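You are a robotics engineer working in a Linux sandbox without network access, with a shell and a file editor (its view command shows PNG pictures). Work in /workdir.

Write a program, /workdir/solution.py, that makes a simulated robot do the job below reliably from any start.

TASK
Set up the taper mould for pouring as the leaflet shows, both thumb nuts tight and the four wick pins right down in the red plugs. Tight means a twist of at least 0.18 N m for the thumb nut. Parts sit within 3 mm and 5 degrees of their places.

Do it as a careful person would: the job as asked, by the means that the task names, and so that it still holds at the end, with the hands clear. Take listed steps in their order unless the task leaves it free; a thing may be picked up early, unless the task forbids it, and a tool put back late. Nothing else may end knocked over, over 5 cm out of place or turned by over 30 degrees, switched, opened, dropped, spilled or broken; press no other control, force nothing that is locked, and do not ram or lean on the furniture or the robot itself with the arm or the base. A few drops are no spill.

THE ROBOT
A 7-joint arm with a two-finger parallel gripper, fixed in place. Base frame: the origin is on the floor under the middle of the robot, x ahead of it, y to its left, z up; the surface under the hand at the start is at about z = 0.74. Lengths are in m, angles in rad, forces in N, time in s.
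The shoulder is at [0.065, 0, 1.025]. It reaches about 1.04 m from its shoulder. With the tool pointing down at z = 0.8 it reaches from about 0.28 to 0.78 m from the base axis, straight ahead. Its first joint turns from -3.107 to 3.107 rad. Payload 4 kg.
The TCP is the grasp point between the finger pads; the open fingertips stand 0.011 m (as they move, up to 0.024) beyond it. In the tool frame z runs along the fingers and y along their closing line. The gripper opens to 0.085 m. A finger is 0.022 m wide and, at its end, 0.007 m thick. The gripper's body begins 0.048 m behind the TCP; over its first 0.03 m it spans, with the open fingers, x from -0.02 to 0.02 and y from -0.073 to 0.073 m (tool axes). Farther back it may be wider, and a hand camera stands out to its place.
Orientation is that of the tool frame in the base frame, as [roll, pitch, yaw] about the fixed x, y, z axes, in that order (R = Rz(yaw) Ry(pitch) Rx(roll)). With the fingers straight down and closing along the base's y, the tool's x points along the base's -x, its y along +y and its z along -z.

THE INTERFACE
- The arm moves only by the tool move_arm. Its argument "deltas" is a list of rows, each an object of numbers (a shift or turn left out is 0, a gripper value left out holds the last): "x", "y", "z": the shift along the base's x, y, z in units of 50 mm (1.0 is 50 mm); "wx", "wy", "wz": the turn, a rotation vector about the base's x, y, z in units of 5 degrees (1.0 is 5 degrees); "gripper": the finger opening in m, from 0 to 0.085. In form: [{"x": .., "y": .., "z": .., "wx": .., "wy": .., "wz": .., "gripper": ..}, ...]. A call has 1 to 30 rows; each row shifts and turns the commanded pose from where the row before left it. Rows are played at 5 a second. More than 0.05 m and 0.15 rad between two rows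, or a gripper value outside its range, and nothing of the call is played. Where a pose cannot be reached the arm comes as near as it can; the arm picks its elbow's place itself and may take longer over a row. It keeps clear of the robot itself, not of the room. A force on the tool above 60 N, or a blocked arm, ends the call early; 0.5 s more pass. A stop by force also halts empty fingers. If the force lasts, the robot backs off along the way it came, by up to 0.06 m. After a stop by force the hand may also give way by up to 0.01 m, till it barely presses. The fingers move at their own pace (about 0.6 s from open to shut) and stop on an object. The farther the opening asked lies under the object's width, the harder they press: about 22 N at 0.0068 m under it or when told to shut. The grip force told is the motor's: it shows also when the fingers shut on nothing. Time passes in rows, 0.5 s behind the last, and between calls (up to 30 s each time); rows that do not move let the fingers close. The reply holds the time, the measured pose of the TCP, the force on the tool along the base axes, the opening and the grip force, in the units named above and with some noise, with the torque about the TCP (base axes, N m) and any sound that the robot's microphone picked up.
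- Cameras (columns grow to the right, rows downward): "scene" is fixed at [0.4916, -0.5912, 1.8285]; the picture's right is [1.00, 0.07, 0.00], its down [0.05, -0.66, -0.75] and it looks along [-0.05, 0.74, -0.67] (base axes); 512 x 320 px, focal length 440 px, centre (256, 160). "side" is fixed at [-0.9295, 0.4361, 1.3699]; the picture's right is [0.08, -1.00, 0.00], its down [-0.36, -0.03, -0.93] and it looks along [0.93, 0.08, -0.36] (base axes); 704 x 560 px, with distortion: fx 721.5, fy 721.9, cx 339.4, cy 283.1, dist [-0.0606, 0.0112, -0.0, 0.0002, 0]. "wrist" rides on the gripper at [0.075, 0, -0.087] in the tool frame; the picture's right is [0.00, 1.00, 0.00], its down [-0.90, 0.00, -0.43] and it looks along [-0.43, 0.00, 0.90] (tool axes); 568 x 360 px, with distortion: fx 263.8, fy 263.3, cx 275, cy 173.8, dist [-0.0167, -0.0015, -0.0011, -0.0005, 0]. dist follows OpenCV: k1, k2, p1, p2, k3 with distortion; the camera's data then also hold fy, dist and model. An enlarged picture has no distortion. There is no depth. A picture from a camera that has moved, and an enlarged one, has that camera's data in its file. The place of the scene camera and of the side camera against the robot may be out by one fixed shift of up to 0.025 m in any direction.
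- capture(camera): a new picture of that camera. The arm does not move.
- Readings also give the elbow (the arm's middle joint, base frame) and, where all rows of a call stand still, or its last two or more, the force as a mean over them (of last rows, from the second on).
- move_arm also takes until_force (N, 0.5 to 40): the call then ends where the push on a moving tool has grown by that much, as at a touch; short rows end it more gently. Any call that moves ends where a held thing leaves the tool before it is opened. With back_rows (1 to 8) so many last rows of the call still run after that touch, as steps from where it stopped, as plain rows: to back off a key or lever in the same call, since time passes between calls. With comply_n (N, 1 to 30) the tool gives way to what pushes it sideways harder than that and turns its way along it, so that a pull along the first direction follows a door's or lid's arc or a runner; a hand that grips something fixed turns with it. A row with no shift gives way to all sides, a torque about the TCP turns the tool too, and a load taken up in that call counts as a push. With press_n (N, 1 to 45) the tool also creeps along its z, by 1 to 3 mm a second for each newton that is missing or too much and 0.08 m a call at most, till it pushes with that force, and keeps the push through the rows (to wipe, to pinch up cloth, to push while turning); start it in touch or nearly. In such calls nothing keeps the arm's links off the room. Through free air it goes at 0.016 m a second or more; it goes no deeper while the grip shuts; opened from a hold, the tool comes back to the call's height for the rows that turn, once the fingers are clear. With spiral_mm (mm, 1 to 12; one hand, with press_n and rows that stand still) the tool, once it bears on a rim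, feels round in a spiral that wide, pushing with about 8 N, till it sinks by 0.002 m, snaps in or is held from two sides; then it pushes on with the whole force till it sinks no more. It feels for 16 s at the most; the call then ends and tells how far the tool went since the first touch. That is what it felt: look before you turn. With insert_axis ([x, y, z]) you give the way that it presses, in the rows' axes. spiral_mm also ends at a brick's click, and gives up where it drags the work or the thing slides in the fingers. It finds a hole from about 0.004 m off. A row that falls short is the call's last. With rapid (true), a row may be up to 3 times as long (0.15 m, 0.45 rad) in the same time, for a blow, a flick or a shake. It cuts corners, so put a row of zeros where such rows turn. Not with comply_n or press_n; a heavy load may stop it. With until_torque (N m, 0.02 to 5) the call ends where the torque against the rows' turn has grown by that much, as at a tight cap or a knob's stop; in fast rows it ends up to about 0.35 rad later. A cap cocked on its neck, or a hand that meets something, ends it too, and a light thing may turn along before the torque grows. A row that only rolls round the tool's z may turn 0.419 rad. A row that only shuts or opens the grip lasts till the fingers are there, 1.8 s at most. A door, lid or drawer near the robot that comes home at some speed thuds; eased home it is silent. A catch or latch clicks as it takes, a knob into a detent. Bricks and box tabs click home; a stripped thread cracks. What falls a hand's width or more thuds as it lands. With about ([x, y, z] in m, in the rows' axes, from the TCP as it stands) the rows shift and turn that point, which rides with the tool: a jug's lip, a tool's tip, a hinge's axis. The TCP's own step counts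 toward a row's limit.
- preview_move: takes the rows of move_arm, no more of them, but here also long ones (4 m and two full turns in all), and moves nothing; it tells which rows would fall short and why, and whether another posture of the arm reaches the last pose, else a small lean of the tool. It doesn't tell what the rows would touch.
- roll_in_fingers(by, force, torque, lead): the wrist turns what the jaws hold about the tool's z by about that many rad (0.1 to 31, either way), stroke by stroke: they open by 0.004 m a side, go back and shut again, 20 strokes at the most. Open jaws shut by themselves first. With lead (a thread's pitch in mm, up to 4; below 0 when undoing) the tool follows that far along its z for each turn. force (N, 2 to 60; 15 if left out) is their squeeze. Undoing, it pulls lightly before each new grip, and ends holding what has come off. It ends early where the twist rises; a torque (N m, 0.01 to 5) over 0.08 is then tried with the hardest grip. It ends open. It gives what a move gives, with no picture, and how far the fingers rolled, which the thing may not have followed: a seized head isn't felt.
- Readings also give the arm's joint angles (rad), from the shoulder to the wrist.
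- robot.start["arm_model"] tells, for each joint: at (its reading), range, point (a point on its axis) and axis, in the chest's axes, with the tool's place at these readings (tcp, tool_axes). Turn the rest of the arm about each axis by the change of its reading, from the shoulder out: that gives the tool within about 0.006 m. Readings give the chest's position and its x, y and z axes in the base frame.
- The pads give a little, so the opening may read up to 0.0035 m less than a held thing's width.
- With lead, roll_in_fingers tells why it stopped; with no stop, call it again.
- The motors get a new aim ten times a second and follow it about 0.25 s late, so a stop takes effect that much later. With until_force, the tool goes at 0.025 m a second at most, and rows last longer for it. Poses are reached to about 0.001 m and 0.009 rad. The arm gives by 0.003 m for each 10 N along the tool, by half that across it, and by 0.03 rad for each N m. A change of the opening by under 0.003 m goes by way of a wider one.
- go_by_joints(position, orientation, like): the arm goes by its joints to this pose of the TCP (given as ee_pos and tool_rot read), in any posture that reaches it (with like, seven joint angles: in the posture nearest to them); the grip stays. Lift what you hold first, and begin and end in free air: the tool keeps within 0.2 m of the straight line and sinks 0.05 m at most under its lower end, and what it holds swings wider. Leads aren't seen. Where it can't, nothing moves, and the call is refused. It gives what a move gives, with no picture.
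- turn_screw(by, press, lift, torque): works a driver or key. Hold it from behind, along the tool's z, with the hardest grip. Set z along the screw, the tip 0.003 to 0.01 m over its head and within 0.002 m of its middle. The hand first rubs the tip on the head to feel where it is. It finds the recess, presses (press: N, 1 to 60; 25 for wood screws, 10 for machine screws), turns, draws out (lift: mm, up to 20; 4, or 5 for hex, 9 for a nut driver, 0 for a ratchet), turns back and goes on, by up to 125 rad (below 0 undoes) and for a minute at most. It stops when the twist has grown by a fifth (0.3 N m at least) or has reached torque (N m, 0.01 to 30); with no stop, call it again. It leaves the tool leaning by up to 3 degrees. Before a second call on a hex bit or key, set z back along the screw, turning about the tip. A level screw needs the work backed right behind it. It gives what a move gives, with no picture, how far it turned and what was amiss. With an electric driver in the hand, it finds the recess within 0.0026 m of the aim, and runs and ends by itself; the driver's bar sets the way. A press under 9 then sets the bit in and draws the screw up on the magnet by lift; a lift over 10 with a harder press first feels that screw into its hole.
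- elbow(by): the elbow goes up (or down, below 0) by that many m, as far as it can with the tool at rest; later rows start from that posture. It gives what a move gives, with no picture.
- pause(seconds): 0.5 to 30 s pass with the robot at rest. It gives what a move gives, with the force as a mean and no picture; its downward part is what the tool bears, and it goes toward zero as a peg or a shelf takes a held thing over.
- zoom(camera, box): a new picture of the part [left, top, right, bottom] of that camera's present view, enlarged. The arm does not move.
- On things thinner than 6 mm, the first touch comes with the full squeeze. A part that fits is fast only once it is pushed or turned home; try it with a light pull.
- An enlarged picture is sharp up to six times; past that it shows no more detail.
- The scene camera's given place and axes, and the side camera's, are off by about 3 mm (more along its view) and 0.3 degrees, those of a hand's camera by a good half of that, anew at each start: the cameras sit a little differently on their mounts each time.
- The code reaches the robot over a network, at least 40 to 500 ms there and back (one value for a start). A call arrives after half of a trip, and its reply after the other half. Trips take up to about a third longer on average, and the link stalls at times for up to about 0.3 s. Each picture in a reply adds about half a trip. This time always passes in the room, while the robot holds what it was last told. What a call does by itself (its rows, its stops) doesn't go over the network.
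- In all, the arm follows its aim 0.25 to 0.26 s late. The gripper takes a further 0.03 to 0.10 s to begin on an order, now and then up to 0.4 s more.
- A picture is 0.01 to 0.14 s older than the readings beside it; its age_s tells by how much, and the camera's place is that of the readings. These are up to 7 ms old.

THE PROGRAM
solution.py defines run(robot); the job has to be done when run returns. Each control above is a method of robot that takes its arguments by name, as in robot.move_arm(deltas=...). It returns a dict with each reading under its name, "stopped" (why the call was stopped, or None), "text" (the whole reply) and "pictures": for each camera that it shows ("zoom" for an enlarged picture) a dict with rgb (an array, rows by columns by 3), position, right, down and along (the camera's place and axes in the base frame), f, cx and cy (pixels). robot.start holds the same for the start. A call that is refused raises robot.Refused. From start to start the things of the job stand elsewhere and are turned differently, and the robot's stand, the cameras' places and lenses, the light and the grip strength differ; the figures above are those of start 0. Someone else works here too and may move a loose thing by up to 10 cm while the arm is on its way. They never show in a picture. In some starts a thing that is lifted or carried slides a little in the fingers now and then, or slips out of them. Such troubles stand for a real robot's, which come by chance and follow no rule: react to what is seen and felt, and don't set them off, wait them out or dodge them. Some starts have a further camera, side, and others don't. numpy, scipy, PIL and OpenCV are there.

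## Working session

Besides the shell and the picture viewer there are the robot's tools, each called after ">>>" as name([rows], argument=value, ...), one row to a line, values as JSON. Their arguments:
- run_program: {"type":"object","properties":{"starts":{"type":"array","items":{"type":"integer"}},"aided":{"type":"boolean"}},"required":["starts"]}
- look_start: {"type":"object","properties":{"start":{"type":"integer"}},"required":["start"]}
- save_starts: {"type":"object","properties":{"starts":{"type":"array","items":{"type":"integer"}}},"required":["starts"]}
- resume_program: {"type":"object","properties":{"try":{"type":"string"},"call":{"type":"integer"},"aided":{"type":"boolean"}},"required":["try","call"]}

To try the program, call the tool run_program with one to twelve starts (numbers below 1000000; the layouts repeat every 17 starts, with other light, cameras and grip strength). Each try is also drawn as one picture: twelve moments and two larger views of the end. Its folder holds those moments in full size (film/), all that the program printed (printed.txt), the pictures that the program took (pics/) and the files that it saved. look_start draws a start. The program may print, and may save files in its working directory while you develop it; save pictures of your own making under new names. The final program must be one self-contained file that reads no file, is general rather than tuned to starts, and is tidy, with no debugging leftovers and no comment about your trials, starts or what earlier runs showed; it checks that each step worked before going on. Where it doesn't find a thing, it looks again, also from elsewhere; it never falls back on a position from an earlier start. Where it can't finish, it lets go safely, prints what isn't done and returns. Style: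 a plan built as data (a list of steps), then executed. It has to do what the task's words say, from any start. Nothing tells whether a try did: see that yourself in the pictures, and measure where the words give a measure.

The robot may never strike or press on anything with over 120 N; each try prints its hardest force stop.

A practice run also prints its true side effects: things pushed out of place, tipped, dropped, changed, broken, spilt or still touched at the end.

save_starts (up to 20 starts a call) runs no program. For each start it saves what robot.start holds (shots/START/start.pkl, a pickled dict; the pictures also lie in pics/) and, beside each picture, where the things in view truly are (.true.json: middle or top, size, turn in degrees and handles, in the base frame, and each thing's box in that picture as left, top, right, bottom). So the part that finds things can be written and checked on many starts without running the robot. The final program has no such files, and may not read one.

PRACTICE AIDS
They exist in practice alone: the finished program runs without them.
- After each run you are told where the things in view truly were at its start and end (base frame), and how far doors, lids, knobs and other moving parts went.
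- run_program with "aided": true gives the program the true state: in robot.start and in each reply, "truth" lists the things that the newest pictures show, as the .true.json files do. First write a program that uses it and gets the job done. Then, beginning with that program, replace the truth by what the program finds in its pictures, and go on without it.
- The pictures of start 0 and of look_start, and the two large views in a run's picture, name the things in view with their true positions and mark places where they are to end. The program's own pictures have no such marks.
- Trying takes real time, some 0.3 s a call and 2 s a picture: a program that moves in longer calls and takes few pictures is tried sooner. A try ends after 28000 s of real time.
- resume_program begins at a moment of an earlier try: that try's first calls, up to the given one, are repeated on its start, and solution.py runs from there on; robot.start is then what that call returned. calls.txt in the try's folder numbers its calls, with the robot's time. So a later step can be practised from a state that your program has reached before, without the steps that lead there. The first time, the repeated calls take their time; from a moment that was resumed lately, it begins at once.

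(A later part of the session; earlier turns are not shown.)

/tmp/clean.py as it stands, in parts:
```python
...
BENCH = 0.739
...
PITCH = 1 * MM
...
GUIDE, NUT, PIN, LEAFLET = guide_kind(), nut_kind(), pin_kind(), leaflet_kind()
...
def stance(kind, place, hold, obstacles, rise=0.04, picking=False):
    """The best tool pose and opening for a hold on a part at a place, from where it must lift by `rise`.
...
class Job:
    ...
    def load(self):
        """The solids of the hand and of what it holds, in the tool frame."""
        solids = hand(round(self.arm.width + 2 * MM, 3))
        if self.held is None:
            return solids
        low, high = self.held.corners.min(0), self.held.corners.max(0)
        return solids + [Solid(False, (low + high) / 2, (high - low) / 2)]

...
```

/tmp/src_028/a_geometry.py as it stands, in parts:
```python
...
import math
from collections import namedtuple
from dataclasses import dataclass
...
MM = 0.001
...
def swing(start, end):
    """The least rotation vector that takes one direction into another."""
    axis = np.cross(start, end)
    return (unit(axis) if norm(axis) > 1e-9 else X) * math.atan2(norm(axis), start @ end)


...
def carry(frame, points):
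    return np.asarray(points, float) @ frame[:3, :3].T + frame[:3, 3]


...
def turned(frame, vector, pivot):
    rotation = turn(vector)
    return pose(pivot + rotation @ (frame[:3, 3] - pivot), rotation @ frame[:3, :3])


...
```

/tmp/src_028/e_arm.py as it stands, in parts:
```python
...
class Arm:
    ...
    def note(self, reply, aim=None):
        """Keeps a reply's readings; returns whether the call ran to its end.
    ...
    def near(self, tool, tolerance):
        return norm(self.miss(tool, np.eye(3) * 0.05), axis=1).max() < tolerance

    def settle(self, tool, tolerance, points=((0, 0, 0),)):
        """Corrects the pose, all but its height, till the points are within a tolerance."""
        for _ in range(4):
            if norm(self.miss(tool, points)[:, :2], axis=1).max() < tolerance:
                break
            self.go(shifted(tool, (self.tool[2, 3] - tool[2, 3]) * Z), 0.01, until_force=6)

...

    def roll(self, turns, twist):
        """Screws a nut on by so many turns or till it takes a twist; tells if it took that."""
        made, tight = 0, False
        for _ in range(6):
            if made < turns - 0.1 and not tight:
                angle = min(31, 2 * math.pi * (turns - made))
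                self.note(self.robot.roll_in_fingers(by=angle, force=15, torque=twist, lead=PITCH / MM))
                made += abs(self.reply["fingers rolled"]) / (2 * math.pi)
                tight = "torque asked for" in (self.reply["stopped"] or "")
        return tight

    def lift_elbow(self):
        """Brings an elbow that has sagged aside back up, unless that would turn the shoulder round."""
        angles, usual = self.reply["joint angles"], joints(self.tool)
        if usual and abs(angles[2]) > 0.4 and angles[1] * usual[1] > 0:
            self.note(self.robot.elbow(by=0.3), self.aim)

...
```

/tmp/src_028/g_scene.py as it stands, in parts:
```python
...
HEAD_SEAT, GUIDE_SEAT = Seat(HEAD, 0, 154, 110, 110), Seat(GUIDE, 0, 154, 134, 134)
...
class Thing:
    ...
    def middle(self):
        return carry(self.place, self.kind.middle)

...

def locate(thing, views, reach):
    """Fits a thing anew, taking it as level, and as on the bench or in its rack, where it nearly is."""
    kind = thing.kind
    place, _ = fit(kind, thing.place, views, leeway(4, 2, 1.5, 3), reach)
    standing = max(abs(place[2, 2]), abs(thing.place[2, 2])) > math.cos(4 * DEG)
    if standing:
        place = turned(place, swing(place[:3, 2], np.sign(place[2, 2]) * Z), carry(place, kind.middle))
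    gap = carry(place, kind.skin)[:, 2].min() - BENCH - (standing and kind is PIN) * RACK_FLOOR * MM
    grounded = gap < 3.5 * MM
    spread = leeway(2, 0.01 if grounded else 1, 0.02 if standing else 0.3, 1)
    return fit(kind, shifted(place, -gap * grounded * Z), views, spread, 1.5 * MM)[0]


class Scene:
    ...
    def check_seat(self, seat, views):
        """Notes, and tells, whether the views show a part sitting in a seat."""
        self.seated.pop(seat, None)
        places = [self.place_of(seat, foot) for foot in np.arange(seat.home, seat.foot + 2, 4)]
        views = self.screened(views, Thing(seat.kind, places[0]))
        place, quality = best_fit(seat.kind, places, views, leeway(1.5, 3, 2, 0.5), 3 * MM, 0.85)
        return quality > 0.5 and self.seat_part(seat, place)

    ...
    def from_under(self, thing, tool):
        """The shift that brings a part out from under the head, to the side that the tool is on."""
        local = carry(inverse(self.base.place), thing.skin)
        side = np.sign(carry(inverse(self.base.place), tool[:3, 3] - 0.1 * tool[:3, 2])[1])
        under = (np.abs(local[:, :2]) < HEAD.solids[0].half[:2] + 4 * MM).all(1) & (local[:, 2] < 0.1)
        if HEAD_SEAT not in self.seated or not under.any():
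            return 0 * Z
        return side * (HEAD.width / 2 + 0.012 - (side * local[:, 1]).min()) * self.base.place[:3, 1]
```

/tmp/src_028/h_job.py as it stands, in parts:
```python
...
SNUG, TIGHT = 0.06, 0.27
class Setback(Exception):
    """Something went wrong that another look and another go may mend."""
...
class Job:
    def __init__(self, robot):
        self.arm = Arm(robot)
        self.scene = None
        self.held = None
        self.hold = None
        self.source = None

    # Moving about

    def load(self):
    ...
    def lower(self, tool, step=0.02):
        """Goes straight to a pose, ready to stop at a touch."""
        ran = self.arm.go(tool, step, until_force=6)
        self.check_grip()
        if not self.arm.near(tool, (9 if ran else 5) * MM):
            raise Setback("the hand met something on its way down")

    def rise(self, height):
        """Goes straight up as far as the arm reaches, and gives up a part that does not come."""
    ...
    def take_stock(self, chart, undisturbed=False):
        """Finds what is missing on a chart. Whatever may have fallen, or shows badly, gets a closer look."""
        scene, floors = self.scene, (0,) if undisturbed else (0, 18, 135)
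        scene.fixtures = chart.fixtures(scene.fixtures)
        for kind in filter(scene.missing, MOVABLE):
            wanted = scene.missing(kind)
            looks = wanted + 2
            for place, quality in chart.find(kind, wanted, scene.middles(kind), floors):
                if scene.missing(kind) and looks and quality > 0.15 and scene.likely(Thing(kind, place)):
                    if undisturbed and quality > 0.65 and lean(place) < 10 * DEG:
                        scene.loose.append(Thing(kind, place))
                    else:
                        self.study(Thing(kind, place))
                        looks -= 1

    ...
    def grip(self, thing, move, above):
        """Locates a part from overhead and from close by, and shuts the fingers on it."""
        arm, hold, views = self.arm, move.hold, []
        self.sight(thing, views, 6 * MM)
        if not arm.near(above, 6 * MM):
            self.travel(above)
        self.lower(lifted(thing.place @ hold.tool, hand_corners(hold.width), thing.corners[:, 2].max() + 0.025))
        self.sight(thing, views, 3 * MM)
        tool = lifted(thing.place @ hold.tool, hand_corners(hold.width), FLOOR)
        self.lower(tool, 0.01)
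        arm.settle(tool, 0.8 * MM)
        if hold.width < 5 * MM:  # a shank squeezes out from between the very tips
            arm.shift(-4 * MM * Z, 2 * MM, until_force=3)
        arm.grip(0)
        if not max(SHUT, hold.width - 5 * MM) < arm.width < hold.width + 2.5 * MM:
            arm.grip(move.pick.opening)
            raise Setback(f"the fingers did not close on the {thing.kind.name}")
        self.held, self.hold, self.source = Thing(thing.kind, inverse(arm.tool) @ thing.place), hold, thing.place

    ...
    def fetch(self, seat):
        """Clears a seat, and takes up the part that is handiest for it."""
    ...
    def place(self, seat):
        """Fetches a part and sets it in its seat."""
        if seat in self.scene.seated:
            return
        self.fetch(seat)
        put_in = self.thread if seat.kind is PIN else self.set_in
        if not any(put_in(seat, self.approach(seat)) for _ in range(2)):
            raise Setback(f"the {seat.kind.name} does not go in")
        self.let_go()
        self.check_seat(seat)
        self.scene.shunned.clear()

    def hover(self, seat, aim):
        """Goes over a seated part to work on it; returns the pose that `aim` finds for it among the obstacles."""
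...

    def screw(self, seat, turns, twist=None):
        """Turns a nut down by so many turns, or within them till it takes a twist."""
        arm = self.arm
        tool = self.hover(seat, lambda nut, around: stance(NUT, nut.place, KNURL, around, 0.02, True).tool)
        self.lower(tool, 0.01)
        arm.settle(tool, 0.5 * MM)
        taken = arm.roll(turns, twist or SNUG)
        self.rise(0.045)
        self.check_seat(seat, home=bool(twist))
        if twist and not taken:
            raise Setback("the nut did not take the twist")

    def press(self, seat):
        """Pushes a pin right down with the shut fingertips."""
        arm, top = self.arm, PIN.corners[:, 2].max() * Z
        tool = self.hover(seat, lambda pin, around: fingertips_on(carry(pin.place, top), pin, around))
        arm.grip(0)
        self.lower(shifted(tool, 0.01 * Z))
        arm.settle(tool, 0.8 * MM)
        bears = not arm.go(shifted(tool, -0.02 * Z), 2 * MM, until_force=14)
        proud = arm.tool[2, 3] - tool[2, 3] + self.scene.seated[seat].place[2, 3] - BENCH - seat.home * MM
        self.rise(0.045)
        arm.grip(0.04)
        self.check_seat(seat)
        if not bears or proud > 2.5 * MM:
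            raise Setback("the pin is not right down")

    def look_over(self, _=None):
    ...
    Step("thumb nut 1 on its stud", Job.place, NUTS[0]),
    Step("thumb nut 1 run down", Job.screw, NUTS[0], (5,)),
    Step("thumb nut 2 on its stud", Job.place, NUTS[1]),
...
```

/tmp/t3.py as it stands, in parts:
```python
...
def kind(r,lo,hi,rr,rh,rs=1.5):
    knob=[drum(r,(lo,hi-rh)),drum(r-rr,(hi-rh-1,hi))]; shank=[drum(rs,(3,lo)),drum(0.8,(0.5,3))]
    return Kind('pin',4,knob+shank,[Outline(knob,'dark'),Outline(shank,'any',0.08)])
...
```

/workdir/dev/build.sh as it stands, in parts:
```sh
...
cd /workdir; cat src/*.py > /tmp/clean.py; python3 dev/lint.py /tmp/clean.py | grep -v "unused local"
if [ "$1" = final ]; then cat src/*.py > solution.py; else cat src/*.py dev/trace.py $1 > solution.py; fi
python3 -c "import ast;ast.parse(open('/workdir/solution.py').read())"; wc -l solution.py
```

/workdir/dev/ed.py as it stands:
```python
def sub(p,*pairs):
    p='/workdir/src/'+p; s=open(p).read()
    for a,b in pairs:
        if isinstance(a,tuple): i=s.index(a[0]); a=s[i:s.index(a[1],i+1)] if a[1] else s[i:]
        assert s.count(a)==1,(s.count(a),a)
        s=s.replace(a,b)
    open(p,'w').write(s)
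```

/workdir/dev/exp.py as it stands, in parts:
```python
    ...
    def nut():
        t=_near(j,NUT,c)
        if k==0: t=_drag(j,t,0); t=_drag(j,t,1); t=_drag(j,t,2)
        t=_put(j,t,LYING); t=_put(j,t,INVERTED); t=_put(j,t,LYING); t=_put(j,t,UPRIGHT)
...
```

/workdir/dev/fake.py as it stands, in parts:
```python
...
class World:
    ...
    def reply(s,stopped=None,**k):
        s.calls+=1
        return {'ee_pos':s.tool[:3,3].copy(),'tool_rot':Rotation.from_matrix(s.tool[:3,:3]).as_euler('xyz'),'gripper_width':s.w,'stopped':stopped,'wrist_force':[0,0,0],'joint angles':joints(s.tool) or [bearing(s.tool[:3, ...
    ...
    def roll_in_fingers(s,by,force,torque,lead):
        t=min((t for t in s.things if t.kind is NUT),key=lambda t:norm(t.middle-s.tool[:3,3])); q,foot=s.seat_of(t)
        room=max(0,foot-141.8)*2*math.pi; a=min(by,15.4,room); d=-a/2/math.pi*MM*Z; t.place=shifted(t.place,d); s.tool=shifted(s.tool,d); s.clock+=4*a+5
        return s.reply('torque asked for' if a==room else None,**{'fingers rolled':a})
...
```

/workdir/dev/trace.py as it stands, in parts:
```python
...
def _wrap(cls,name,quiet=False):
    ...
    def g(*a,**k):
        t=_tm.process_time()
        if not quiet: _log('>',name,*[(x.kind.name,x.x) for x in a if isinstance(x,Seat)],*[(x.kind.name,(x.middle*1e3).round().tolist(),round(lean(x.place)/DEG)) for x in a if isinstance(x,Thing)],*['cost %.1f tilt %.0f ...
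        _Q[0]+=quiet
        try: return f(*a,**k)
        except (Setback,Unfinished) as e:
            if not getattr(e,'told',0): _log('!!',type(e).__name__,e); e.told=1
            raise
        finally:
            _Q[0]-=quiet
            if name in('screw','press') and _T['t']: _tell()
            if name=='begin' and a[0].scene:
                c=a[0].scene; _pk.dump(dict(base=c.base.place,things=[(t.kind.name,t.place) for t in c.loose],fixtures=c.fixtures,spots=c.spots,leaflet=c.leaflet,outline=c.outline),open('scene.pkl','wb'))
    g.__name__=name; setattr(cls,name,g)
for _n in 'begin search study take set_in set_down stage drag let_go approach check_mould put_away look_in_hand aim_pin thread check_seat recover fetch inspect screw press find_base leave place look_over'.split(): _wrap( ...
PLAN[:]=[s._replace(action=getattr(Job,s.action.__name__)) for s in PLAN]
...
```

```bash
cd /workdir && sed -n 455,468p runs/028_start157/trace.txt | cut -c1-260; echo ...; awk 'NR>484 && /> take/ {c++} c==1' runs/028_start157/trace.txt | head -30 | cut -c1-220; ls runs/028_start157 runs/028_start157/pics | head -20; sed -n 286,302p runs/028_start157/calls.txt
```

```text
   #283 t616 move[2] {'until_force': 6} p [ 406.9  376.6  925.8] F [-0.4  0.2 -2.9] w47.7 j2 0.6 j3 0.1 j7 0.0 
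   #284 t621 move[25] {'until_force': 5} p [ 407.6  376.7  875.6] F [-0.4  1.0 -2.0] w47.7 j2 0.6 j3 0.1 j7 0.0 stopped in row 23: the force on the tool changed by as much as was asked; the commanded pose now lies on the r
> let_go
   #285 t623 move[2]  p [ 408.3  376.8  875.8] F [-0.2 -0.3  0.8] w55.7 j2 0.6 j3 0.1 j7 0.0 
   #286 t625 move[5] {'until_force': 20} p [ 408.2  376.0  920.3] F [ 0.2 -0.1  0.0] w55.7 j2 0.6 j3 0.1 j7 0.0 
> check_seat ('head', 0)
     fit head pics [287] q0.95 d [ 0.4  0.4  0.7] rot [-0.0 -0.1  0.1] foot110.7 err [ 0.5  0.1 -0.3] i165
> place ('guide', 0)
> fetch ('guide', 0)
> take ('guide', [711.0, 351.0, 755.0], 4) cost 4.8 tilt 4/0 open 38
   #288 t631 move[18]  p [ 685.1  337.0  936.4] F [ 0.5  0.0 -0.1] w37.6 j2 1.1 j3 0.4 j7 -1.2 
   #289 t632 elbo[0] {'by': 0.3} p [ 685.1  336.9  936.6] F [ 0.1  0.7  0.1] w37.6 j2 1.1 j3 0.4 j7 -1.2 
     fit guide pics [291] q1.00 d [-0.0 -0.5  0.9] rot [-0.2  0.4 -0.0] foot12.4 err [ 0.4 -0.2 -0.6] i166
     fit guide pics [291] q1.00 d [ 0.0 -0.0  0.1] rot [-0.0  0.0 -0.0] foot12.5 err [ 0.4 -0.2 -0.5] i167
...
> take ('guide', [707.0, 347.0, 756.0], 0) cost 4.6 tilt 10/10 open 38
   #344 t749 move[30]  p [ 669.1  351.3  926.3] F [ 0.1 -0.2 -0.2] w38.5 j2 1.1 j3 0.2 j7 -1.3 
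   #345 t750 move[3]  p [ 669.0  352.8  926.1] F [ 0.5  0.6  0.3] w38.5 j2 1.1 j3 0.2 j7 -1.3 
     fit guide pics [347] q0.99 d [ 0.2 -0.1 -0.6] rot [-0.2  0.4  0.1] foot12.0 err [-0.4  0.2 -1.0] i175
     fit guide pics [347] q1.00 d [-0.1  0.0  0.1] rot [ 0.0  0.0 -0.0] foot12.1 err [-0.4  0.2 -0.9] i176
     fit guide pics [347] q0.99 d [ 0.1 -0.0 -0.1] rot [ 0.1  0.3  0.0] foot12.0 err [-0.4  0.2 -1.0] i177
   #348 t757 move[7] {'until_force': 6} p [ 690.0  365.7  809.4] F [-0.2 -0.4 -0.5] w38.5 j2 1.3 j3 0.2 j7 -1.4 
     fit guide pics [347, 349] q0.98 d [ 0.2 -0.0 -0.3] rot [-0.2  0.7  0.0] foot11.8 err [-0.2  0.2 -1.2] i178
     fit guide pics [347, 349] q0.97 d [-0.1  0.1  0.3] rot [ 0.0  0.0 -0.0] foot12.1 err [-0.3  0.2 -0.9] i179
     fit guide pics [349] q0.97 d [ 0.1 -0.0 -0.1] rot [ 0.2  0.2  0.0] foot11.9 err [-0.2  0.2 -1.1] i180
   #350 t760 move[5] {'until_force': 6} p [ 690.8  364.5  776.8] F [-0.6  0.2  0.9] w38.5 j2 1.3 j3 0.2 j7 -1.4 
   #351 t761 move[2]  p [ 690.8  365.1  777.4] F [ 0.6 -1.1  1.0] w19.9 j2 1.3 j3 0.2 j7 -1.4 
   #352 t763 move[3] {'until_force': 20} p [ 691.1  365.1  797.9] F [-0.4  1.3 -0.4] w19.9 j2 1.3 j3 0.2 j7 -1.4 
> approach ('guide', 0)
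   #353 t769 move[24]  p [ 461.4  288.5  967.6] F [ 0.3  0.1 -1.1] w19.9 j2 0.5 j3 -0.2 j7 0.0 
> check_mould
     fit head pics [354] q0.95 d [ 0.1  0.1  0.0] rot [-0.0  0.0  0.0] foot110.0 err [ 0.2 -0.1 -1.0] i181
> set_in ('guide', 0)
> look_in_hand
     fit guide pics [355] q0.83 d [ 0.3 -0.5 -1.0] rot [-0.1  0.2  0.0] foot199.3 err [-0.1  0.1  0.2] i182
   #356 t772 move[9]  p [ 389.6  359.5  982.1] F [-0.7  0.5 -1.3] w19.9 j2 0.4 j3 -0.3 j7 -0.2 
   #357 t776 move[4] {'until_force': 6} p [ 389.7  358.9  924.5] F [ 0.3  0.6 -0.5] w19.9 j2 0.5 j3 -0.3 j7 -0.2 
> look_in_hand
     fit guide pics [358] q0.81 d [-0.1 -0.2 -0.1] rot [-0.0 -0.4 -0.0] foot160.1 err [-0.3  0.5  0.1] i183
   #359 t777 move[2] {'until_force': 6} p [ 389.5  358.7  924.5] F [ 0.6  0.4  0.0] w19.9 j2 0.4 j3 -0.3 j7 -0.2 
   #360 t778 move[2] {'until_force': 6} p [ 390.2  359.4  924.8] F [-0.1  0.7 -0.9] w19.9 j2 0.4 j3 -0.3 j7 -0.2 
   #361 t780 move[2] {'until_force': 6} p [ 390.7  359.4  925.5] F [-0.2  0.1 -1.4] w19.9 j2 0.4 j3 -0.3 j7 -0.2 
   #362 t781 move[2] {'until_force': 6} p [ 390.7  359.4  926.4] F [-0.8 -1.2 -0.5] w19.9 j2 0.4 j3 -0.3 j7 -0.2 
   #363 t785 move[16] {'until_force': 5} p [ 390.2  359.5  899.3] F [-0.5 -0.4  0.7] w19.9 j2 0.5 j3 -0.2 j7 -0.2 stopped in row 15: the force on the tool changed by as much as was asked; the commanded pose now lies on t
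> let_go
runs/028_start157:
calls.txt
charts.pkl
film
film.png
fits.pkl
pics
printed.txt
scene.pkl
solution.py
trace.txt

runs/028_start157/pics:
000_scene.json
000_scene.png
000_side.json
000_side.png
000_wrist.json
000_wrist.png
007_zoom.json
286 625.4 s move_arm
287 625.7 s zoom
288 630.7 s move_arm
289 631.8 s elbow
290 632.1 s zoom
291 632.6 s zoom
292 639.0 s move_arm
293 639.3 s zoom
294 641.6 s move_arm
295 642.8 s move_arm
296 643.9 s move_arm
297 645.1 s move_arm
298 646.1 s move_arm
299 647.7 s move_arm
300 649.3 s move_arm
301 650.5 s move_arm
302 654.8 s move_arm
```

```bash
cd /workdir && python3 - <<'E'
import glob,json,collections
c=collections.defaultdict(collections.Counter)
for f in glob.glob('shots/*/pics/*.true.json')+glob.glob('shots/*/*.true.json'):
    d=json.load(open(f))
    d=d if isinstance(d,list) else d.get('things',d)
    for t in d: c[t['name']][t.get('tilt')]+=1
for k,v in c.items(): print(k,dict(v))
E
grep -h "^> take" runs/02[58]*/trace.txt | sed -e "s/.*('\([a-z]*\)'.*\], \([0-9]*\)).*/\1 \2/" | sort | uniq -c | sort -k2,2 -k3,3n | awk '{printf "%s:%s(%s) ",$2,$3,$1}'
```

```text
mould base {0: 87}
tip plug {0: 348}
mould tube {0: 327, 58: 9, 90: 12}
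pouring head {0: 87}
pin guide {0: 87}
wick pin {1: 348}
thumb nut {0: 87}
guide:0(4) guide:1(3) guide:2(3) guide:3(12) guide:4(4) guide:5(4) head:0(22) head:1(17) nut:0(38) nut:1(19) nut:2(1) nut:89(1) nut:90(1) pin:1(84) pin:2(2) pin:86(2) pin:87(5) pin:88(2) pin:89(1) pin:90(10) plug:0(61) plug:1(46) plug:2(1) plug:90(1) plug:91(1) tube:0(72) tube:1(39) tube:2(1) tube:58(1) tube:90(6) 
```

```bash
cd /workdir && cat src/d_finder.py
```

```text
# ---------------------------------------------------------------------------------------------------
# Finding things: patches of colour on level planes give guesses, which the edge models then test
# ---------------------------------------------------------------------------------------------------

WOOD = np.array([0.38, 0.42])

# Colours by log(red / green), log(green / blue) and log brightness against the bench's wood.
COLOURS = {
    "wood": lambda warm, yellow, light: (abs(warm - 0.4) < 0.2) & (abs(yellow - 0.42) < 0.2),
    "foreign": lambda *tint: ~COLOURS["wood"](*tint),
    "red": lambda warm, yellow, light: (warm > 0.7) & (yellow < 0.45),
    "green": lambda warm, yellow, light: (warm < -0.25) & (yellow > 0.1),
    "blue": lambda warm, yellow, light: (warm < -0.08) & (yellow < -0.17),
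    "gold": lambda warm, yellow, light: (yellow - 0.5 * warm > 0.5) & (warm > 0.05),
    "white": lambda warm, yellow, light: (abs(warm) < 0.2) & (abs(yellow) < 0.17) & (light > -0.5),
    "black": lambda warm, yellow, light: (light < -0.95) & (warm > -0.35) & (yellow > -0.35),
    "beech": lambda warm, yellow, light: (abs(warm - 0.11) < 0.11) & (abs(yellow - 0.33) < 0.17),
}

# A thing shows as a patch of colour at a height in mm. The patch may be a ring with a `wall`, or the rim
# of a mass that is at least `bulk` wide. `rests` are the poses that the thing may have over its patch;
# a fallen pin has none, as its shank shows how it lies.
Sign = namedtuple("Sign", "colour height patch rests spread wall bulk", defaults=(math.inf, 0))


def resting(height, about=X, degrees=0, at=(0, 0, 0), turns=1):
    """The poses of a part that is turned over by some degrees, with a point of it at a height in mm."""
    rotations = [turn(2 * math.pi * k / turns * Z) @ turn(degrees * DEG * about) for k in range(turns)]
    return [pose((height * Z - rotation @ at) * MM, rotation) for rotation in rotations]


RACK_FLOOR = 6.5
FLAT, LOOSE = leeway(8, 1.5, 1, 4), leeway(8, 10, 12, 20)
SIGNS = {
    LEAFLET: [Sign("foreign", 10, block(215, 20, 1), resting(25, X, 60, (0, 29, 0), 2), leeway(50, 2, 1, 3),
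                   bulk=0.11)],
    BASE: [Sign("blue", 15, block(135, 40, 1), [pose(x * MM * X) for x in both(15, 30, 45)], FLAT)],
    HEAD: [Sign("green", 18, block(132, 24, 1), resting(0) + resting(24, X, 180), leeway(8, 4, 3, 4)),
           Sign("green", 35, block(132, 14, 1), resting(24, X, 90, (0, 0, 12), 2), leeway(8, 4, 3, 4))],
    GUIDE: [Sign("white", 17, block(132, 10, 1), resting(12) + resting(0), leeway(8, 5, 4, 4))],
    PLUG: [Sign("red", 14, drum(15, 1), resting(0) + resting(24, X, 180), FLAT),
           Sign("red", 16, drum(15, 1), resting(14.4, Y, 90, (0, 0, 10), 8), leeway(5, 2, 6, 25))],
    NUT: [Sign("gold", 12, drum(13, 1), resting(0) + resting(14, X, 180), FLAT),
          Sign("gold", 16, drum(12, 1), resting(13, Y, 90, (0, 0, 9), 8), leeway(5, 2, 3, 25))],
    TUBE: [Sign("white", top, drum(13.2, 1), resting(top - 90), leeway(6, 4, 1, 1), 3.4 * MM) for top in (90, 100)]
    + [Sign("white", 25, block(42, 10, 1), resting(13, Y, 90, (0, 0, 45)) + resting(35, Y, 60, (0, 0, 45), 2), LOOSE)],
    PIN: [Sign("black", 132, drum(7, 1), resting(RACK_FLOOR), leeway(6, 2, 1, 1)),
          Sign("black", 7, drum(8, 1), None, leeway(4, 3, 3, 3))],
}

# The heights in mm of what a fallen thing may lie on: the bench, things on it, and the top of the mould.
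FLOORS = (*range(0, 43, 6), 118, 126, 134, 142, 154)


def tints(view):
    return view.log[..., 0] - view.log[..., 1], view.log[..., 1] - view.log[..., 2], view.log.max(-1)


def within(polygon, point):
    """How far inside a level polygon a point lies."""
    return cv2.pointPolygonTest(polygon, (float(point[0]), float(point[1])), True)


def apart(kind, place, middles):
    return all(norm(carry(place, kind.middle) - middle) > 0.85 * kind.width for middle in middles)


def thin_lines(knob, ways, views):
    """How plainly the pictures show a thin line along each of some ways from a knob, and how much of it is in view."""
    points = knob + ways[:, None] * np.linspace(0.1, 0.97, 12)[:, None] * PIN.middle[2]
    total, count = np.zeros((2, len(ways)))
    for view in views:
        if view.frames(points).any():
            aside = 3 * MM * unit(np.cross(ways[:, None], points - view.eye))
            left, middle, right = (sample(view.log, view.project(points + side * aside)) for side in (-1, 0, 1))
            ridge = norm([middle - left, middle - right], axis=-1).min(0) - norm(left - right, axis=-1) / 2
            shown = view.shows(points)
            total, count = total + (np.clip(ridge / 0.25, 0, 1) * shown).sum(1), count + shown.sum(1)
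    return total, count


def along_shank(knob, views):
    """The pose of a pin with its knob at a point, turned to where the pictures show its shank."""
    length = PIN.middle[2]
    ways = np.vstack([circle(180) * math.cos(slope) + math.sin(slope) * Z for slope in np.arange(-87, 45, 3) * DEG])
    ways = ways[knob[2] + length * ways[:, 2] > BENCH - 5 * MM]
    total, count = thin_lines(knob, ways, views)
    way = ways[(total / (count + 12)).argmax()]
    return pose(knob + length * way, turn(swing(Z, -way)))


def rated(kind, place, quality, views):
    """A fit's pose and its agreement. A pin is judged by its shank as well, as any dark spot may pass for a knob."""
    if kind is not PIN:
        return place, quality
    total, count = thin_lines(carry(place, PIN.middle), -place[None, :3, 2], views)
    return place, quality + min(0.15, 0.6 * (total[0] - 0.3 * count[0]) / (count[0] + 8))


def up_to_tip(place, view):
    """A held pin's pose, swung about its knob till its tip is where a picture shows the shank to end; or None.

    Pose and view are in the tool frame, where the pin can swing about y alone.
    """
    knob = carry(place, PIN.middle)
    shank = place[:3, 3] - knob
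    arc = np.stack([turn(angle * DEG * Y) @ shank for angle in np.arange(-14, 14, 0.15)])
    tips = knob + arc + np.arange(-5, 5.1, 0.25)[:, None, None] * MM * Y
    left, right, *inside = (sample(view.log, view.project(tips + y * MM * Y)) for y in (-2.6, 2.6, -0.8, 0, 0.8))
    ridge = norm([inside - left, inside - right], axis=-1).min(0).mean(0)
    plain = (norm(left - right, axis=-1) < 0.3) & view.frames(tips)
    scores = np.cumsum(plain * (np.minimum(ridge, 0.3) - 0.15), axis=1).max(0)
    end = scores.argmax()
    if scores[end] < 1:
        return None
    side = (plain * np.minimum(ridge, 1))[:, max(0, end - 40):end].sum(1).argmax()
    return turned(place, swing(shank, tips[side, end] - knob), knob)


class Chart:
    """Pictures laid out on level planes over a part of the bench. A `quorum` of them should show each place."""

    def __init__(self, views, centre, radius, bench=None, quorum=0.5):
        self.views, self.bench, self.quorum = views, bench, quorum
        self.low, self.span = np.array(centre[:2]) - radius, 2 * radius
        colours = [np.stack(tints(view), -1)[::4, ::4].reshape(-1, 3) for view in views]
        woods = [each[COLOURS["wood"](*each.T)] for each in colours]
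        usual = np.median(np.vstack(woods + [[*WOOD, 5.2]]), axis=0)
        self.casts = [(*usual[:2] - WOOD, np.median(wood[:, 2]) if len(wood) > 1000 else usual[2]) for wood in woods]

    def points(self, height, cell):
        steps = np.arange(round(self.span / cell)) * cell
        x, y = np.meshgrid(self.low[0] + steps, self.low[1] + steps)
        return np.stack([x, y, np.full_like(x, height)], -1)

    def share(self, colour, height, cell):
        """For each cell of a level plane, the share of the pictures that show a colour there."""
        count = round(self.span / cell)
        total, seen = np.zeros((2, count, count), np.float32)
        coarse = self.points(height, 6 * MM)
        square = np.float32([(0, 0), (1, 0), (0, 1), (1, 1)])
        for view, cast in zip(self.views, self.casts):
            shown = view.shows(coarse)
            if shown.any():
                mask = COLOURS[colour](*(tint - shift for tint, shift in zip(tints(view), cast))).astype(np.float32)
                mask = cv2.GaussianBlur(mask, (0, 0), max(0.3, 0.4 * cell / view.pixel_size(coarse[shown][0])))
                cells = (view.on_level(square * 200, height)[:, :2] - self.low) / cell
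                mapping = cv2.getPerspectiveTransform(square * 200, cells.astype(np.float32))
                weight = cv2.warpAffine(shown.astype(np.float32), np.eye(2, 3) * 6 * MM / cell, (count, count))
                total += cv2.warpPerspective(mask, mapping, (count, count)) * weight
                seen += weight
        return total / np.maximum(seen, self.quorum)

    def bench_under(self, point):
        """The outline of the bench that a point stands on."""
        points = self.points(BENCH, 5 * MM)[..., :2]
        labels, _ = ndimage.label(ndimage.binary_opening(self.share("wood", BENCH, 5 * MM) > 0.6, iterations=3))
        near = labels[(norm(points - point[:2], axis=-1) < 0.2) & (labels > 0)]
        return cv2.convexHull(points[np.isin(labels, near)].astype(np.float32))

    def fixtures(self, known):
        """Points on the beech racks and rests, with the known ones that the chart doesn't show.

        The wide ones stand high, the slim ones low.
        """
        inside = ((known[:, :2] > self.low + 0.02) & (known[:, :2] < self.low + self.span - 0.02)).all(1)
        hidden = known[~inside | (sum(view.shows(known) for view in self.views) < 3)]
        cell = 4 * MM
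        points, beech = self.points(BENCH, cell), self.share("beech", BENCH + 15 * MM, cell) > 0.6
        beech = ndimage.binary_opening(beech) & (ndimage.uniform_filter(self.share("wood", BENCH, cell), 40) > 0.3)
        wide = ndimage.binary_opening(ndimage.binary_closing(beech, iterations=3), np.ones((6, 6)))
        return np.vstack([hidden, points[beech] + 10 * MM * Z, *(points[wide] + z * MM * Z for z in (23, 36))])

    def clearings(self):
        """Points on the bench with bare wood round them."""
        cell = 5 * MM
        points, bare = self.points(BENCH, cell), self.share("wood", BENCH, cell) > 0.6
        room = ndimage.distance_transform_edt(bare) * cell
        return [point for point in points[::4, ::4][room[::4, ::4] > 0.02] if within(self.bench, point) > 0.02]

    def patches(self, sign, floor, taken):
        """The scores and frames of the places on a floor where a sign's patch shows, away from some points."""
        length, width, _ = sign.patch.half
        cell = np.clip(min(width / 3, sign.wall / 2.5), 1.3 * MM, 5 * MM)
        share = self.share(sign.colour, BENCH + (floor + sign.height) * MM, cell)
        if sign.bulk:
            core = ndimage.distance_transform_edt(ndimage.uniform_filter(share, 5) > 0.3) * cell > sign.bulk / 2
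            share *= ndimage.distance_transform_edt(~core) * cell < 0.7 * sign.bulk
        margin = np.clip(width / 2, 3 * MM, 8 * MM)
        steps = np.arange(-math.ceil((length + margin) / cell), math.ceil((length + margin) / cell) + 1) * cell
        grid = np.stack([*np.meshgrid(steps, steps), np.zeros((len(steps),) * 2)], -1)
        angles = [0.0] if sign.patch.round else np.arange(0, math.pi, min(10 * DEG, 0.6 * width / length))
        best, heading = np.zeros((2, *share.shape), np.float32)
        for angle in angles:
            depth = distance([sign.patch._replace(half=np.array([length, width, 1]))], grid @ turn(angle * Z))
            inside = (depth < 0) & (depth > -sign.wall)
            around = ~inside & (depth < margin)
            score = cv2.filter2D(share, -1, inside / inside.sum() - around / around.sum())
            heading[score > best] = angle
            best = np.maximum(best, score)
        peaks = np.argwhere((best > 0.3) & (best == ndimage.maximum_filter(best, round(2 * width / cell) + 1)))
        found = []
        for peak in sorted(map(tuple, peaks), key=lambda peak: -best[peak]):
            spot = self.low + np.array(peak[::-1]) * cell
            if (self.bench is None or within(self.bench, spot) > 0) and all(norm(spot - t[:2]) > width for t in taken):
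                found.append((best[peak], pose((*spot, BENCH + floor * MM), turn(heading[peak] * Z))))
        return found

    def guesses(self, sign, frame):
        if sign.rests is None:
            return [along_shank(carry(frame, sign.height * MM * Z), self.views)]
        return [frame @ rest for rest in sign.rests]

    def find(self, kind, wanted, taken=(), floors=(0,)):
        """Poses with their agreements, the best first, for things of a kind that are not at the taken points."""
        trials, found = [], []
        for floor, sign in itertools.product(floors, SIGNS[kind]):
            for _, frame in self.patches(sign, floor, taken)[:wanted + 3]:
                reach = 2 * sign.spread[0] / 3 + 2 * MM
                fits = [rated(kind, *fit(kind, guess, self.views, sign.spread, reach), self.views)
                        for guess in self.guesses(sign, frame)]
                trials.append(max(fits, key=lambda trial: trial[1] + 0.1 * (lean(trial[0]) < 10 * DEG)))
            found = []
            for place, quality in sorted(trials, key=lambda trial: -trial[1]):
                if apart(kind, place, [*taken, *(carry(other, kind.middle) for other, _ in found)]):
                    found.append((place, quality))
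            if sum(quality > 0.7 for _, quality in found) >= wanted:
                break
        return found

    def examine(self, kind, guess, likely):
        """The best `likely` pose, with its agreement, for a thing near a guess that may lie anyhow and on anything."""
        def starts():
            yield [guess]
            for sign in SIGNS[kind]:
                patches = [patch for floor in FLOORS for patch in self.patches(sign, floor, ())[:1]]
                for _, frame in sorted(patches, key=lambda patch: -patch[0])[:2]:
                    yield self.guesses(sign, frame)

        best = (None, 0.0)
        for guesses in starts():
            place, quality = best_fit(kind, guesses, self.views, LOOSE, 9 * MM)
            tipped = [turned(place, angle * DEG * axis, carry(place, kind.middle))
                      for angle in (0, 12, 30) for axis in circle(4 if angle else 1) @ place[:3, :3].T]
            for trial in (place, quality), best_fit(kind, tipped, self.views, LOOSE, 7 * MM, 0.8):
                place, quality = rated(kind, *trial, self.views)
                shown = sum(visible(kind, place, view) > 0.4 for view in self.views)
                if quality > best[1] and shown >= 2 and likely(place):
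                    best = (place, quality)
            if best[1] > 0.8:
                break
        return best
```

```bash
cd /workdir && python3 - <<'E'
import pickle,glob,numpy as np,math
L=[]
for f in sorted(glob.glob('runs/02[58]*/scene.pkl')):
    W=pickle.load(open(f,'rb'))
    print(f[5:17],[round(math.degrees(math.acos(min(1,p[2,2]))),2) for k,p in W['things'] if k=='pin'],[ (round(math.degrees(math.acos(min(1,p[2,2]))),1), round((p[2,3]-0.739)*1e3,1)) for k,p in W['things'] if k=='guide'])
E
```

```text
025_start140 [0.78, 0.57, 0.89, 1.07] [(3.2, np.float64(11.4))]
025_start141 [0.77, 1.14, 0.75, 0.88] [(4.4, np.float64(10.3))]
025_start142 [1.15, 1.3, 0.71, 1.01] [(2.2, np.float64(12.1))]
025_start143 [0.85, 0.97, 0.64, 0.89] [(3.4, np.float64(12.0))]
025_start144 [1.24, 1.07, 1.2, 1.05] [(4.3, np.float64(11.0))]
025_start145 [0.83, 0.86, 0.86, 0.87] [(3.6, np.float64(10.3))]
025_start146 [0.85, 0.79, 0.85, 0.8] [(3.3, np.float64(10.7))]
025_start147 [0.95, 1.01, 0.69, 0.85] [(4.9, np.float64(11.3))]
025_start148 [1.01, 1.13, 0.99, 0.66] [(3.2, np.float64(12.3))]
025_start149 [0.89, 0.75, 1.24, 0.66] [(3.4, np.float64(10.3))]
025_start150 [0.55, 0.68, 0.73, 0.91] [(3.8, np.float64(12.3))]
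025_start151 [1.27, 1.03, 0.52, 1.35] [(4.7, np.float64(10.5))]
028_start152 [0.96, 1.11, 1.09, 0.93] [(4.8, np.float64(11.0))]
028_start153 [0.84, 0.82, 0.9, 0.73] [(2.8, np.float64(11.5))]
028_start154 [1.06, 0.75, 1.23, 0.88] [(3.3, np.float64(11.4))]
028_start155 [1.24, 1.13, 0.99, 0.98] [(3.8, np.float64(11.4))]
028_start156 [0.66, 0.97, 1.37, 1.57] [(3.0, np.float64(12.3))]
028_start157 [0.95, 0.63, 0.77, 0.62] [(4.4, np.float64(11.5))]
028_start158 [1.11, 1.04, 0.98, 1.1] [(3.2, np.float64(11.4))]
028_start159 [1.05, 0.84, 1.04, 1.06] [(2.4, np.float64(11.6))]
028_start160 [0.73, 0.96, 0.55, 0.82] [(2.7, np.float64(11.8))]
028_start161 [1.17, 0.61, 1.81, 1.12] [(4.9, np.float64(11.0))]
028_start162 [0.7, 0.81, 0.65, 0.86] [(2.8, np.float64(11.3))]
028_start163 [1.09, 1.07, 0.91, 0.53] [(3.4, np.float64(11.8))]
```

```bash
cd /workdir && grep -H "^> take ('pin" runs/02[58]*/trace.txt | awk '!/tilt [01]\/0 /' | cut -c6-140
```

```text
025_start140/trace.txt:> take ('pin', [437.0, 281.0, 747.0], 86) cost 2.2 tilt 16/0 open 22
025_start140/trace.txt:> take ('pin', [532.0, 169.0, 748.0], 90) cost 10.7 tilt 45/45 open 31
025_start140/trace.txt:> take ('pin', [532.0, 170.0, 746.0], 87) cost 2.3 tilt 15/0 open 31
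025_start140/trace.txt:> take ('pin', [532.0, 170.0, 746.0], 86) cost 2.3 tilt 15/0 open 31
025_start140/trace.txt:> take ('pin', [531.0, 165.0, 746.0], 89) cost 2.4 tilt 15/0 open 31
025_start140/trace.txt:> take ('pin', [528.0, 160.0, 746.0], 87) cost 2.5 tilt 15/0 open 31
025_start140/trace.txt:> take ('pin', [531.0, 166.0, 746.0], 87) cost 4.9 tilt 3/0 open 21
025_start140/trace.txt:> take ('pin', [644.0, 6.0, 745.0], 90) cost 11.0 tilt 45/45 open 31
025_start142/trace.txt:> take ('pin', [607.0, -111.0, 746.0], 88) cost 11.1 tilt 43/45 open 31
025_start145/trace.txt:> take ('pin', [616.0, 253.0, 867.0], 2) cost 0.8 tilt 2/0 open 31
025_start145/trace.txt:> take ('pin', [684.0, 312.0, 746.0], 87) cost 5.8 tilt 12/15 open 21
025_start145/trace.txt:> take ('pin', [543.0, 133.0, 745.0], 90) cost 11.3 tilt 45/45 open 31
028_start153/trace.txt:> take ('pin', [418.0, 269.0, 746.0], 88) cost 1.9 tilt 2/0 open 31
028_start153/trace.txt:> take ('pin', [474.0, 173.0, 745.0], 90) cost 13.9 tilt 45/45 open 31
028_start157/trace.txt:> take ('pin', [594.0, 462.0, 746.0], 87) cost 3.7 tilt 3/0 open 22
028_start157/trace.txt:> take ('pin', [576.0, 188.0, 746.0], 90) cost 13.8 tilt 45/45 open 31
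028_start161/trace.txt:> take ('pin', [541.0, -261.0, 868.0], 2) cost 0.7 tilt 2/0 open 31
```

```bash
cd /workdir && python3 - <<'E'
import sys; sys.path.insert(0,'dev')
from ed import sub
sub('a_geometry.py',('from collections import namedtuple','from collections import Counter, namedtuple'))
sub('e_arm.py',(('    def roll(self, turns, twist):','    def lift_elbow'),
'''    def roll(self, turns, twist):
        """Screws a nut on by up to so many turns; returns the turns made, and whether it took a twist."""
        angle = min(31, 2 * math.pi * turns)
        self.note(self.robot.roll_in_fingers(by=angle, force=15, torque=twist, lead=PITCH / MM))
        return abs(self.reply["fingers rolled"]) / (2 * math.pi), "torque asked for" in (self.reply["stopped"] or "")

'''))
sub('g_scene.py',
('''def locate(thing, views, reach):''','''def straightened(kind, place):
    """The pose turned about a thing's middle till it stands straight."""
    return turned(place, swing(place[:3, 2], np.sign(place[2, 2]) * Z), carry(place, kind.middle))


def locate(thing, views, reach):'''),
('''        place = turned(place, swing(place[:3, 2], np.sign(place[2, 2]) * Z), carry(place, kind.middle))
    gap''','''        place = straightened(kind, place)
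    gap'''),
('''        if HEAD_SEAT not in self.seated or not under.any():''','''        if HEAD_SEAT not in self.seated or not under.any() or thing.middle[2] > BENCH + GUIDE_SEAT.home * MM:'''))
sub('h_job.py',
('''        self.source = None

''','''        self.source = None
        self.turns = Counter()

'''),
('''scene.loose.append(Thing(kind, place))
                    else:''','''scene.loose.append(Thing(kind, place if kind.round else straightened(kind, place)))
                    else:'''),
('''        arm.settle(tool, 0.8 * MM)
        if hold.width < 5 * MM:''','''        arm.settle(tool, 0.8 * MM)
        if not arm.near(tool, 5 * MM):
            raise Setback(f"the fingers do not get to the {thing.kind.name}")
        if hold.width < 5 * MM:'''),
('''        self.fetch(seat)
        put_in''','''        self.turns[seat] = 0
        self.fetch(seat)
        put_in'''),
(('    def screw(self, seat, turns, twist=None):','    def press'),
'''    def straddle(self, seat):
        """Sets the open fingers round a nut on its stud."""
        tool = self.hover(seat, lambda nut, around: stance(NUT, nut.place, KNURL, around, 0.02, True).tool)
        self.lower(tool, 0.01)
        self.arm.settle(tool, 0.5 * MM)

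    def run_down(self, seat, turns):
        """Turns a nut till it has made so many turns on its stud; if those were not enough, by one more."""
        self.straddle(seat)
        turns = max(turns, self.turns[seat] + 1)
        for _ in range(8):
            if self.turns[seat] < turns - 0.1:
                self.turns[seat] += self.arm.roll(turns - self.turns[seat], SNUG)[0]
        self.rise(0.045)
        self.check_seat(seat, home=True)

    def tighten(self, seat, turns, twist):
        """Turns a nut, by so many turns at most, till it takes a twist."""
        self.straddle(seat)
        for _ in range(8):
            made, taken = self.arm.roll(turns, twist)
            turns -= made
            if taken or turns < 0.1:
                break
        self.rise(0.045)
        self.check_seat(seat, home=True)
        if not taken:
            raise Setback("the nut did not take the twist")

'''),
('''        """Pushes a pin right down with the shut fingertips."""
        arm, top = self.arm, PIN''','''        """Pushes a pin right down with the shut fingertips. One that has missed its plug is to be drawn out again."""
        arm, scene, top = self.arm, self.scene, PIN'''),
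('''tool[2, 3] + self.scene.seated[seat].place[2, 3] - BENCH''','''tool[2, 3] + scene.seated[seat].place[2, 3] - BENCH'''),
('''        if not bears or proud > 2.5 * MM:
''','''        if not bears or proud > 2.5 * MM:
            scene.loose.append(scene.seated.pop(seat))
'''),
('run down", Job.screw','run down", Job.run_down'))
s=open('src/h_job.py').read().replace('Job.screw','Job.tighten'); open('src/h_job.py','w').write(s)
s=open('dev/trace.py').read().replace("inspect screw press","inspect run_down tighten press").replace("('screw','press')","('run_down','tighten','press')"); open('dev/trace.py','w').write(s)
E
grep -n "screw" dev/fake.py dev/rec.py; dev/build.sh; sed -n 150,200p dev/fake.py; cat dev/exp.py | head -40; grep -n "> place ('pin', 69)\|> press ('pin', 69)\|> let_go\|!!" runs/028_start153/trace.txt | sed -n 12,30p; sed -n 835,862p runs/028_start153/trace.txt | cut -c1-200
```

```text
dev/fake.py:164:for n in 'fetch take stage drag put_away recover study screw press'.split(): wrap_(n)
2204 solution.py
    if R.held is None: return None
    assert view.frames(place[None,:3,3]).all()
    return pose(R.rel[:3,3],turn(swing(place[:3,2],R.rel[:3,2]))@place[:3,:3])
S.up_to_tip=ftip
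S.Chart=FChart
CNT={}
def wrap_(n):
    f=getattr(S.Job,n)
    def g(*a,**k):
        CNT[n]=CNT.get(n,0)+1; t=time.time(); log('>',n,*[(x.kind.name,x.x) for x in a if isinstance(x,Seat)],*[(x.kind.name,(x.middle*1e3).round().tolist(),round(lean(x.place)/DEG)) for x in a if isinstance(x,Thing)],*[(round(x.cost,1),round(180-lean(x.pick.tool)/DEG),round(180-lean(x.drop.tool)/DEG)) for x in a if isinstance(x,Transfer)])
        try: return f(*a,**k)
        finally:
            if time.time()-t>8 and n in('stage','put_away'): log('   slow',n,round(time.time()-t))
    setattr(S.Job,n,g)
for n in 'fetch take stage drag put_away recover study screw press'.split(): wrap_(n)
def trial(layout,seed,slip):
    global R; R=World(layout,seed,slip); CNT.clear(); out=[]; t=time.time(); S.print=lambda *a:(out.append(a[0]),log('PRINT',*a))
    try: S.run(R)
    except Exception: out.append('CRASH '+traceback.format_exc()[-700:])
    ok=sum(R.seat_of(t)[0] is not None and abs(R.seat_of(t)[1]-R.seat_of(t)[0].home)<2 for t in R.things)
    print(f'L{layout} s{seed}','OK' if ok==16 else f'FAIL {ok}',f'sim {R.clock:.0f} calls {R.calls} cpu {time.time()-t:.0f}',{k:v for k,v in CNT.items() if k in('stage','drag','put_away','recover')},R.drops,R.notes[:6],[o for o in out if not o.startswith('Not done') and 'left the fingers' not in o][:5],flush=True)
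if __name__=='__main__':
    V=len(sys.argv)>4
    for seed in sys.argv[2].split(','):
        for l in sys.argv[1].split(','): trial(int(l),int(seed),float(sys.argv[3]))

# ---- experiment ----
_CT=contacts; _PICK=[0]
def contacts(thing,slide):
    c=_CT(thing,slide); return c[_PICK[0]:] if _PICK[0]>=0 else c[::-1]
def _near(j,kind,p): return min((t for t in j.scene.loose if t.kind is kind),key=lambda t:norm(t.middle-p))
def _drag(j,t,pick):
    _PICK[0]=pick; p=t.middle; s=j.scene.ways_out(t)[0]; ok=j.drag(t); t2=_near(j,t.kind,p)
    print('drag',t.kind.name,'l%.0f'%(lean(t.place)/DEG),'pick',pick,ok,'slide',(s*1e3).round(),'moved',((t2.middle-p)*1e3).round(),'l%.0f'%(lean(t2.place)/DEG)); return t2
def _put(j,t,rest,options=None):
    places=j.scene.clearings(t,rest); ob=j.scene.obstacles(t)
    for place,move in zip(places,transfers(t.kind,t.place,places,options or HOLDS[t.kind],ob)):
        if move.hold and (rest is INVERTED or j.scene.handy(t.kind,place,ob)):
            j.take(t,move); w=j.arm.width; j.set_down(move.drop.tool@inverse(move.hold.tool)); t=j.scene.loose.pop(); j.study(t); j.search(t.middle); t2=_near(j,t.kind,t.middle)
            print('put',t.kind.name,'w%.1f'%(w*1e3),'want l%.0f'%(lean(pose(rotation=rest))/DEG),'got l%.0f'%(lean(t2.place)/DEG),'off',((t2.middle-t.middle)*1e3).round()); return t2
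    print('no put',t.kind.name); return t
def work(j,done):
    j.begin(); c=np.array([0.45,0.1,0.75]); k=_slot()
    def nut():
        t=_near(j,NUT,c)
        if k==0: t=_drag(j,t,0); t=_drag(j,t,1); t=_drag(j,t,2)
        t=_put(j,t,LYING); t=_put(j,t,INVERTED); t=_put(j,t,LYING); t=_put(j,t,UPRIGHT)
    def pin():
        t=_put(j,_near(j,PIN,c),LYING); t=_drag(j,t,1); t=_drag(j,t,-1); t=_drag(j,t,0); t=_put(j,t,LYING,[h for h in HOLDS[PIN] if h.width<0.005])
    def plug():
        t=_put(j,_near(j,PLUG,c),UPRIGHT); t=_drag(j,t,1); t=_put(j,t,LYING); t=_drag(j,t,1); t=_drag(j,t,0)
    def tube():
        t=_put(j,_near(j,TUBE,c),LYING); t=_drag(j,t,1); t=_drag(j,t,0)
    for f in [(nut,),(pin,),(plug,tube),(nut,pin)][k]:
        try: f()
        except Setback as e: print('setback',f.__name__,e); j.recover()
    done.update(PLAN)
447:> let_go
499:> let_go
597:!! Setback the pin has left the fingers
673:> let_go
723:> let_go
776:> let_go
795:> place ('pin', 69)
816:> let_go
850:> let_go
857:!! Setback the pin does not sit as it should
889:> place ('pin', 69)
890:> press ('pin', 69)
904:!! Setback the pin is not right down
938:> press ('pin', 69)
951:!! Setback the pin is not right down
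983:> press ('pin', 69)
999:!! Setback the pin is not right down
1032:> press ('pin', 69)
1045:!! Setback the pin is not right down
   #581 t1554 move[30]  p [  448.4   265.6  1043.9] F [-0.1  0.4 -1.0] w12.7 j2 0.6 j3 0.3 j7 0.3 
   #582 t1559 move[20]  p [  428.4   368.9  1028.8] F [ 0.3  0.1 -0.4] w12.7 j2 0.6 j3 0.8 j7 -1.6 
   #583 t1561 elbo[0] {'by': 0.3} p [  428.4   369.2  1028.7] F [-0.5 -0.2 -0.5] w12.7 j2 0.5 j3 0.3 j7 -1.8 
> check_mould
     fit head pics [584] q0.96 d [ 0.3  0.3  0.0] rot [-0.0  0.0 -0.0] foot110.0 err [ 0.4 -0.3 -1.0] i212
> thread ('pin', 69)
   #585 t1564 move[12]  p [  428.6   367.2  1054.6] F [ 0.0 -0.4  0.5] w12.7 j2 0.5 j3 0.1 j7 -1.2 
> aim_pin ('pin', 69)
   #586 t1567 move[3] {'until_force': 6} p [  413.8   346.4  1032.9] F [-0.2  0.9  0.0] w12.7 j2 0.5 j3 0.1 j7 -1.1 
     tip pic 587 [-0.1  1.2  0.1] at [ 83.5  -0.0 113.7] i213
     fit guide pics [587] q1.00 d [-0.4  0.7  0.0] rot [-0.0  0.0 -0.1] foot134.0 err [ 0.7  0.1 -1.0] i214
   #588 t1569 move[4] {'until_force': 6} p [  427.4   368.9  1027.6] F [ 0.0  0.7 -0.8] w12.7 j2 0.5 j3 0.1 j7 -1.1 
   #589 t1570 move[2] {'until_force': 6} p [  427.7   368.7  1027.1] F [ 0.5  0.6  0.0] w12.7 j2 0.5 j3 0.1 j7 -1.1 
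   #590 t1576 move[30] {'until_force': 5} p [ 427.3  368.2  940.2] F [ 0.5  0.4 -1.1] w12.7 j2 0.6 j3 0.1 j7 -0.9 
   #591 t1579 move[11] {'until_force': 5} p [ 428.1  369.3  915.3] F [ 0.0 -0.2  0.7] w12.7 j2 0.7 j3 0.0 j7 -0.9 stopped in row 11: the force on the tool changed by as much as was asked; the commande
> let_go
   #592 t1581 move[2]  p [ 428.1  369.3  915.2] F [ 0.4 -0.6 -0.2] w20.5 j2 0.7 j3 0.0 j7 -0.9 
   #593 t1583 move[5] {'until_force': 20} p [ 428.2  368.6  959.2] F [-0.4 -0.6 -0.4] w20.5 j2 0.6 j3 0.1 j7 -1.0 
> check_seat ('pin', 69)
     fit pin pics [594] q0.54 d [ 0.2 -0.1  2.1] rot [-0.4  0.3 -0.0] foot28.6 err [ 1.6 -3.1 -8.0] i215
     fit pin pics [594] q0.50 d [ 0.6 -0.5 -0.3] rot [ 0.6 -0.4  0.0] foot30.2 err [ 2.7 -2.7 -6.4] i216
     fit pin pics [594] q1.00 d [ 0.9 -1.0  1.9] rot [-0.1  1.1 -0.0] foot36.4 err [ 1.5 -3.8 -0.2] i217
!! Setback the pin does not sit as it should
> recover
   #595 t1586 move[5] {'until_force': 20} p [  428.7   368.8  1009.5] F [ 0.6  0.0  0.5] w20.5 j2 0.6 j3 0.1 j7 -1.1 
> inspect
   #596 t1590 move[10]  p [  380.9   286.9  1024.4] F [-0.5  0.6 -0.5] w85.2 j2 0.3 j3 0.2 j7 -1.6 
   #598 t1595 move[19]  p [ 193.7  344.5  973.3] F [-0.4 -0.4  0.2] w85.2 j2 0.3 j3 -0.3 j7 -2.3 
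```

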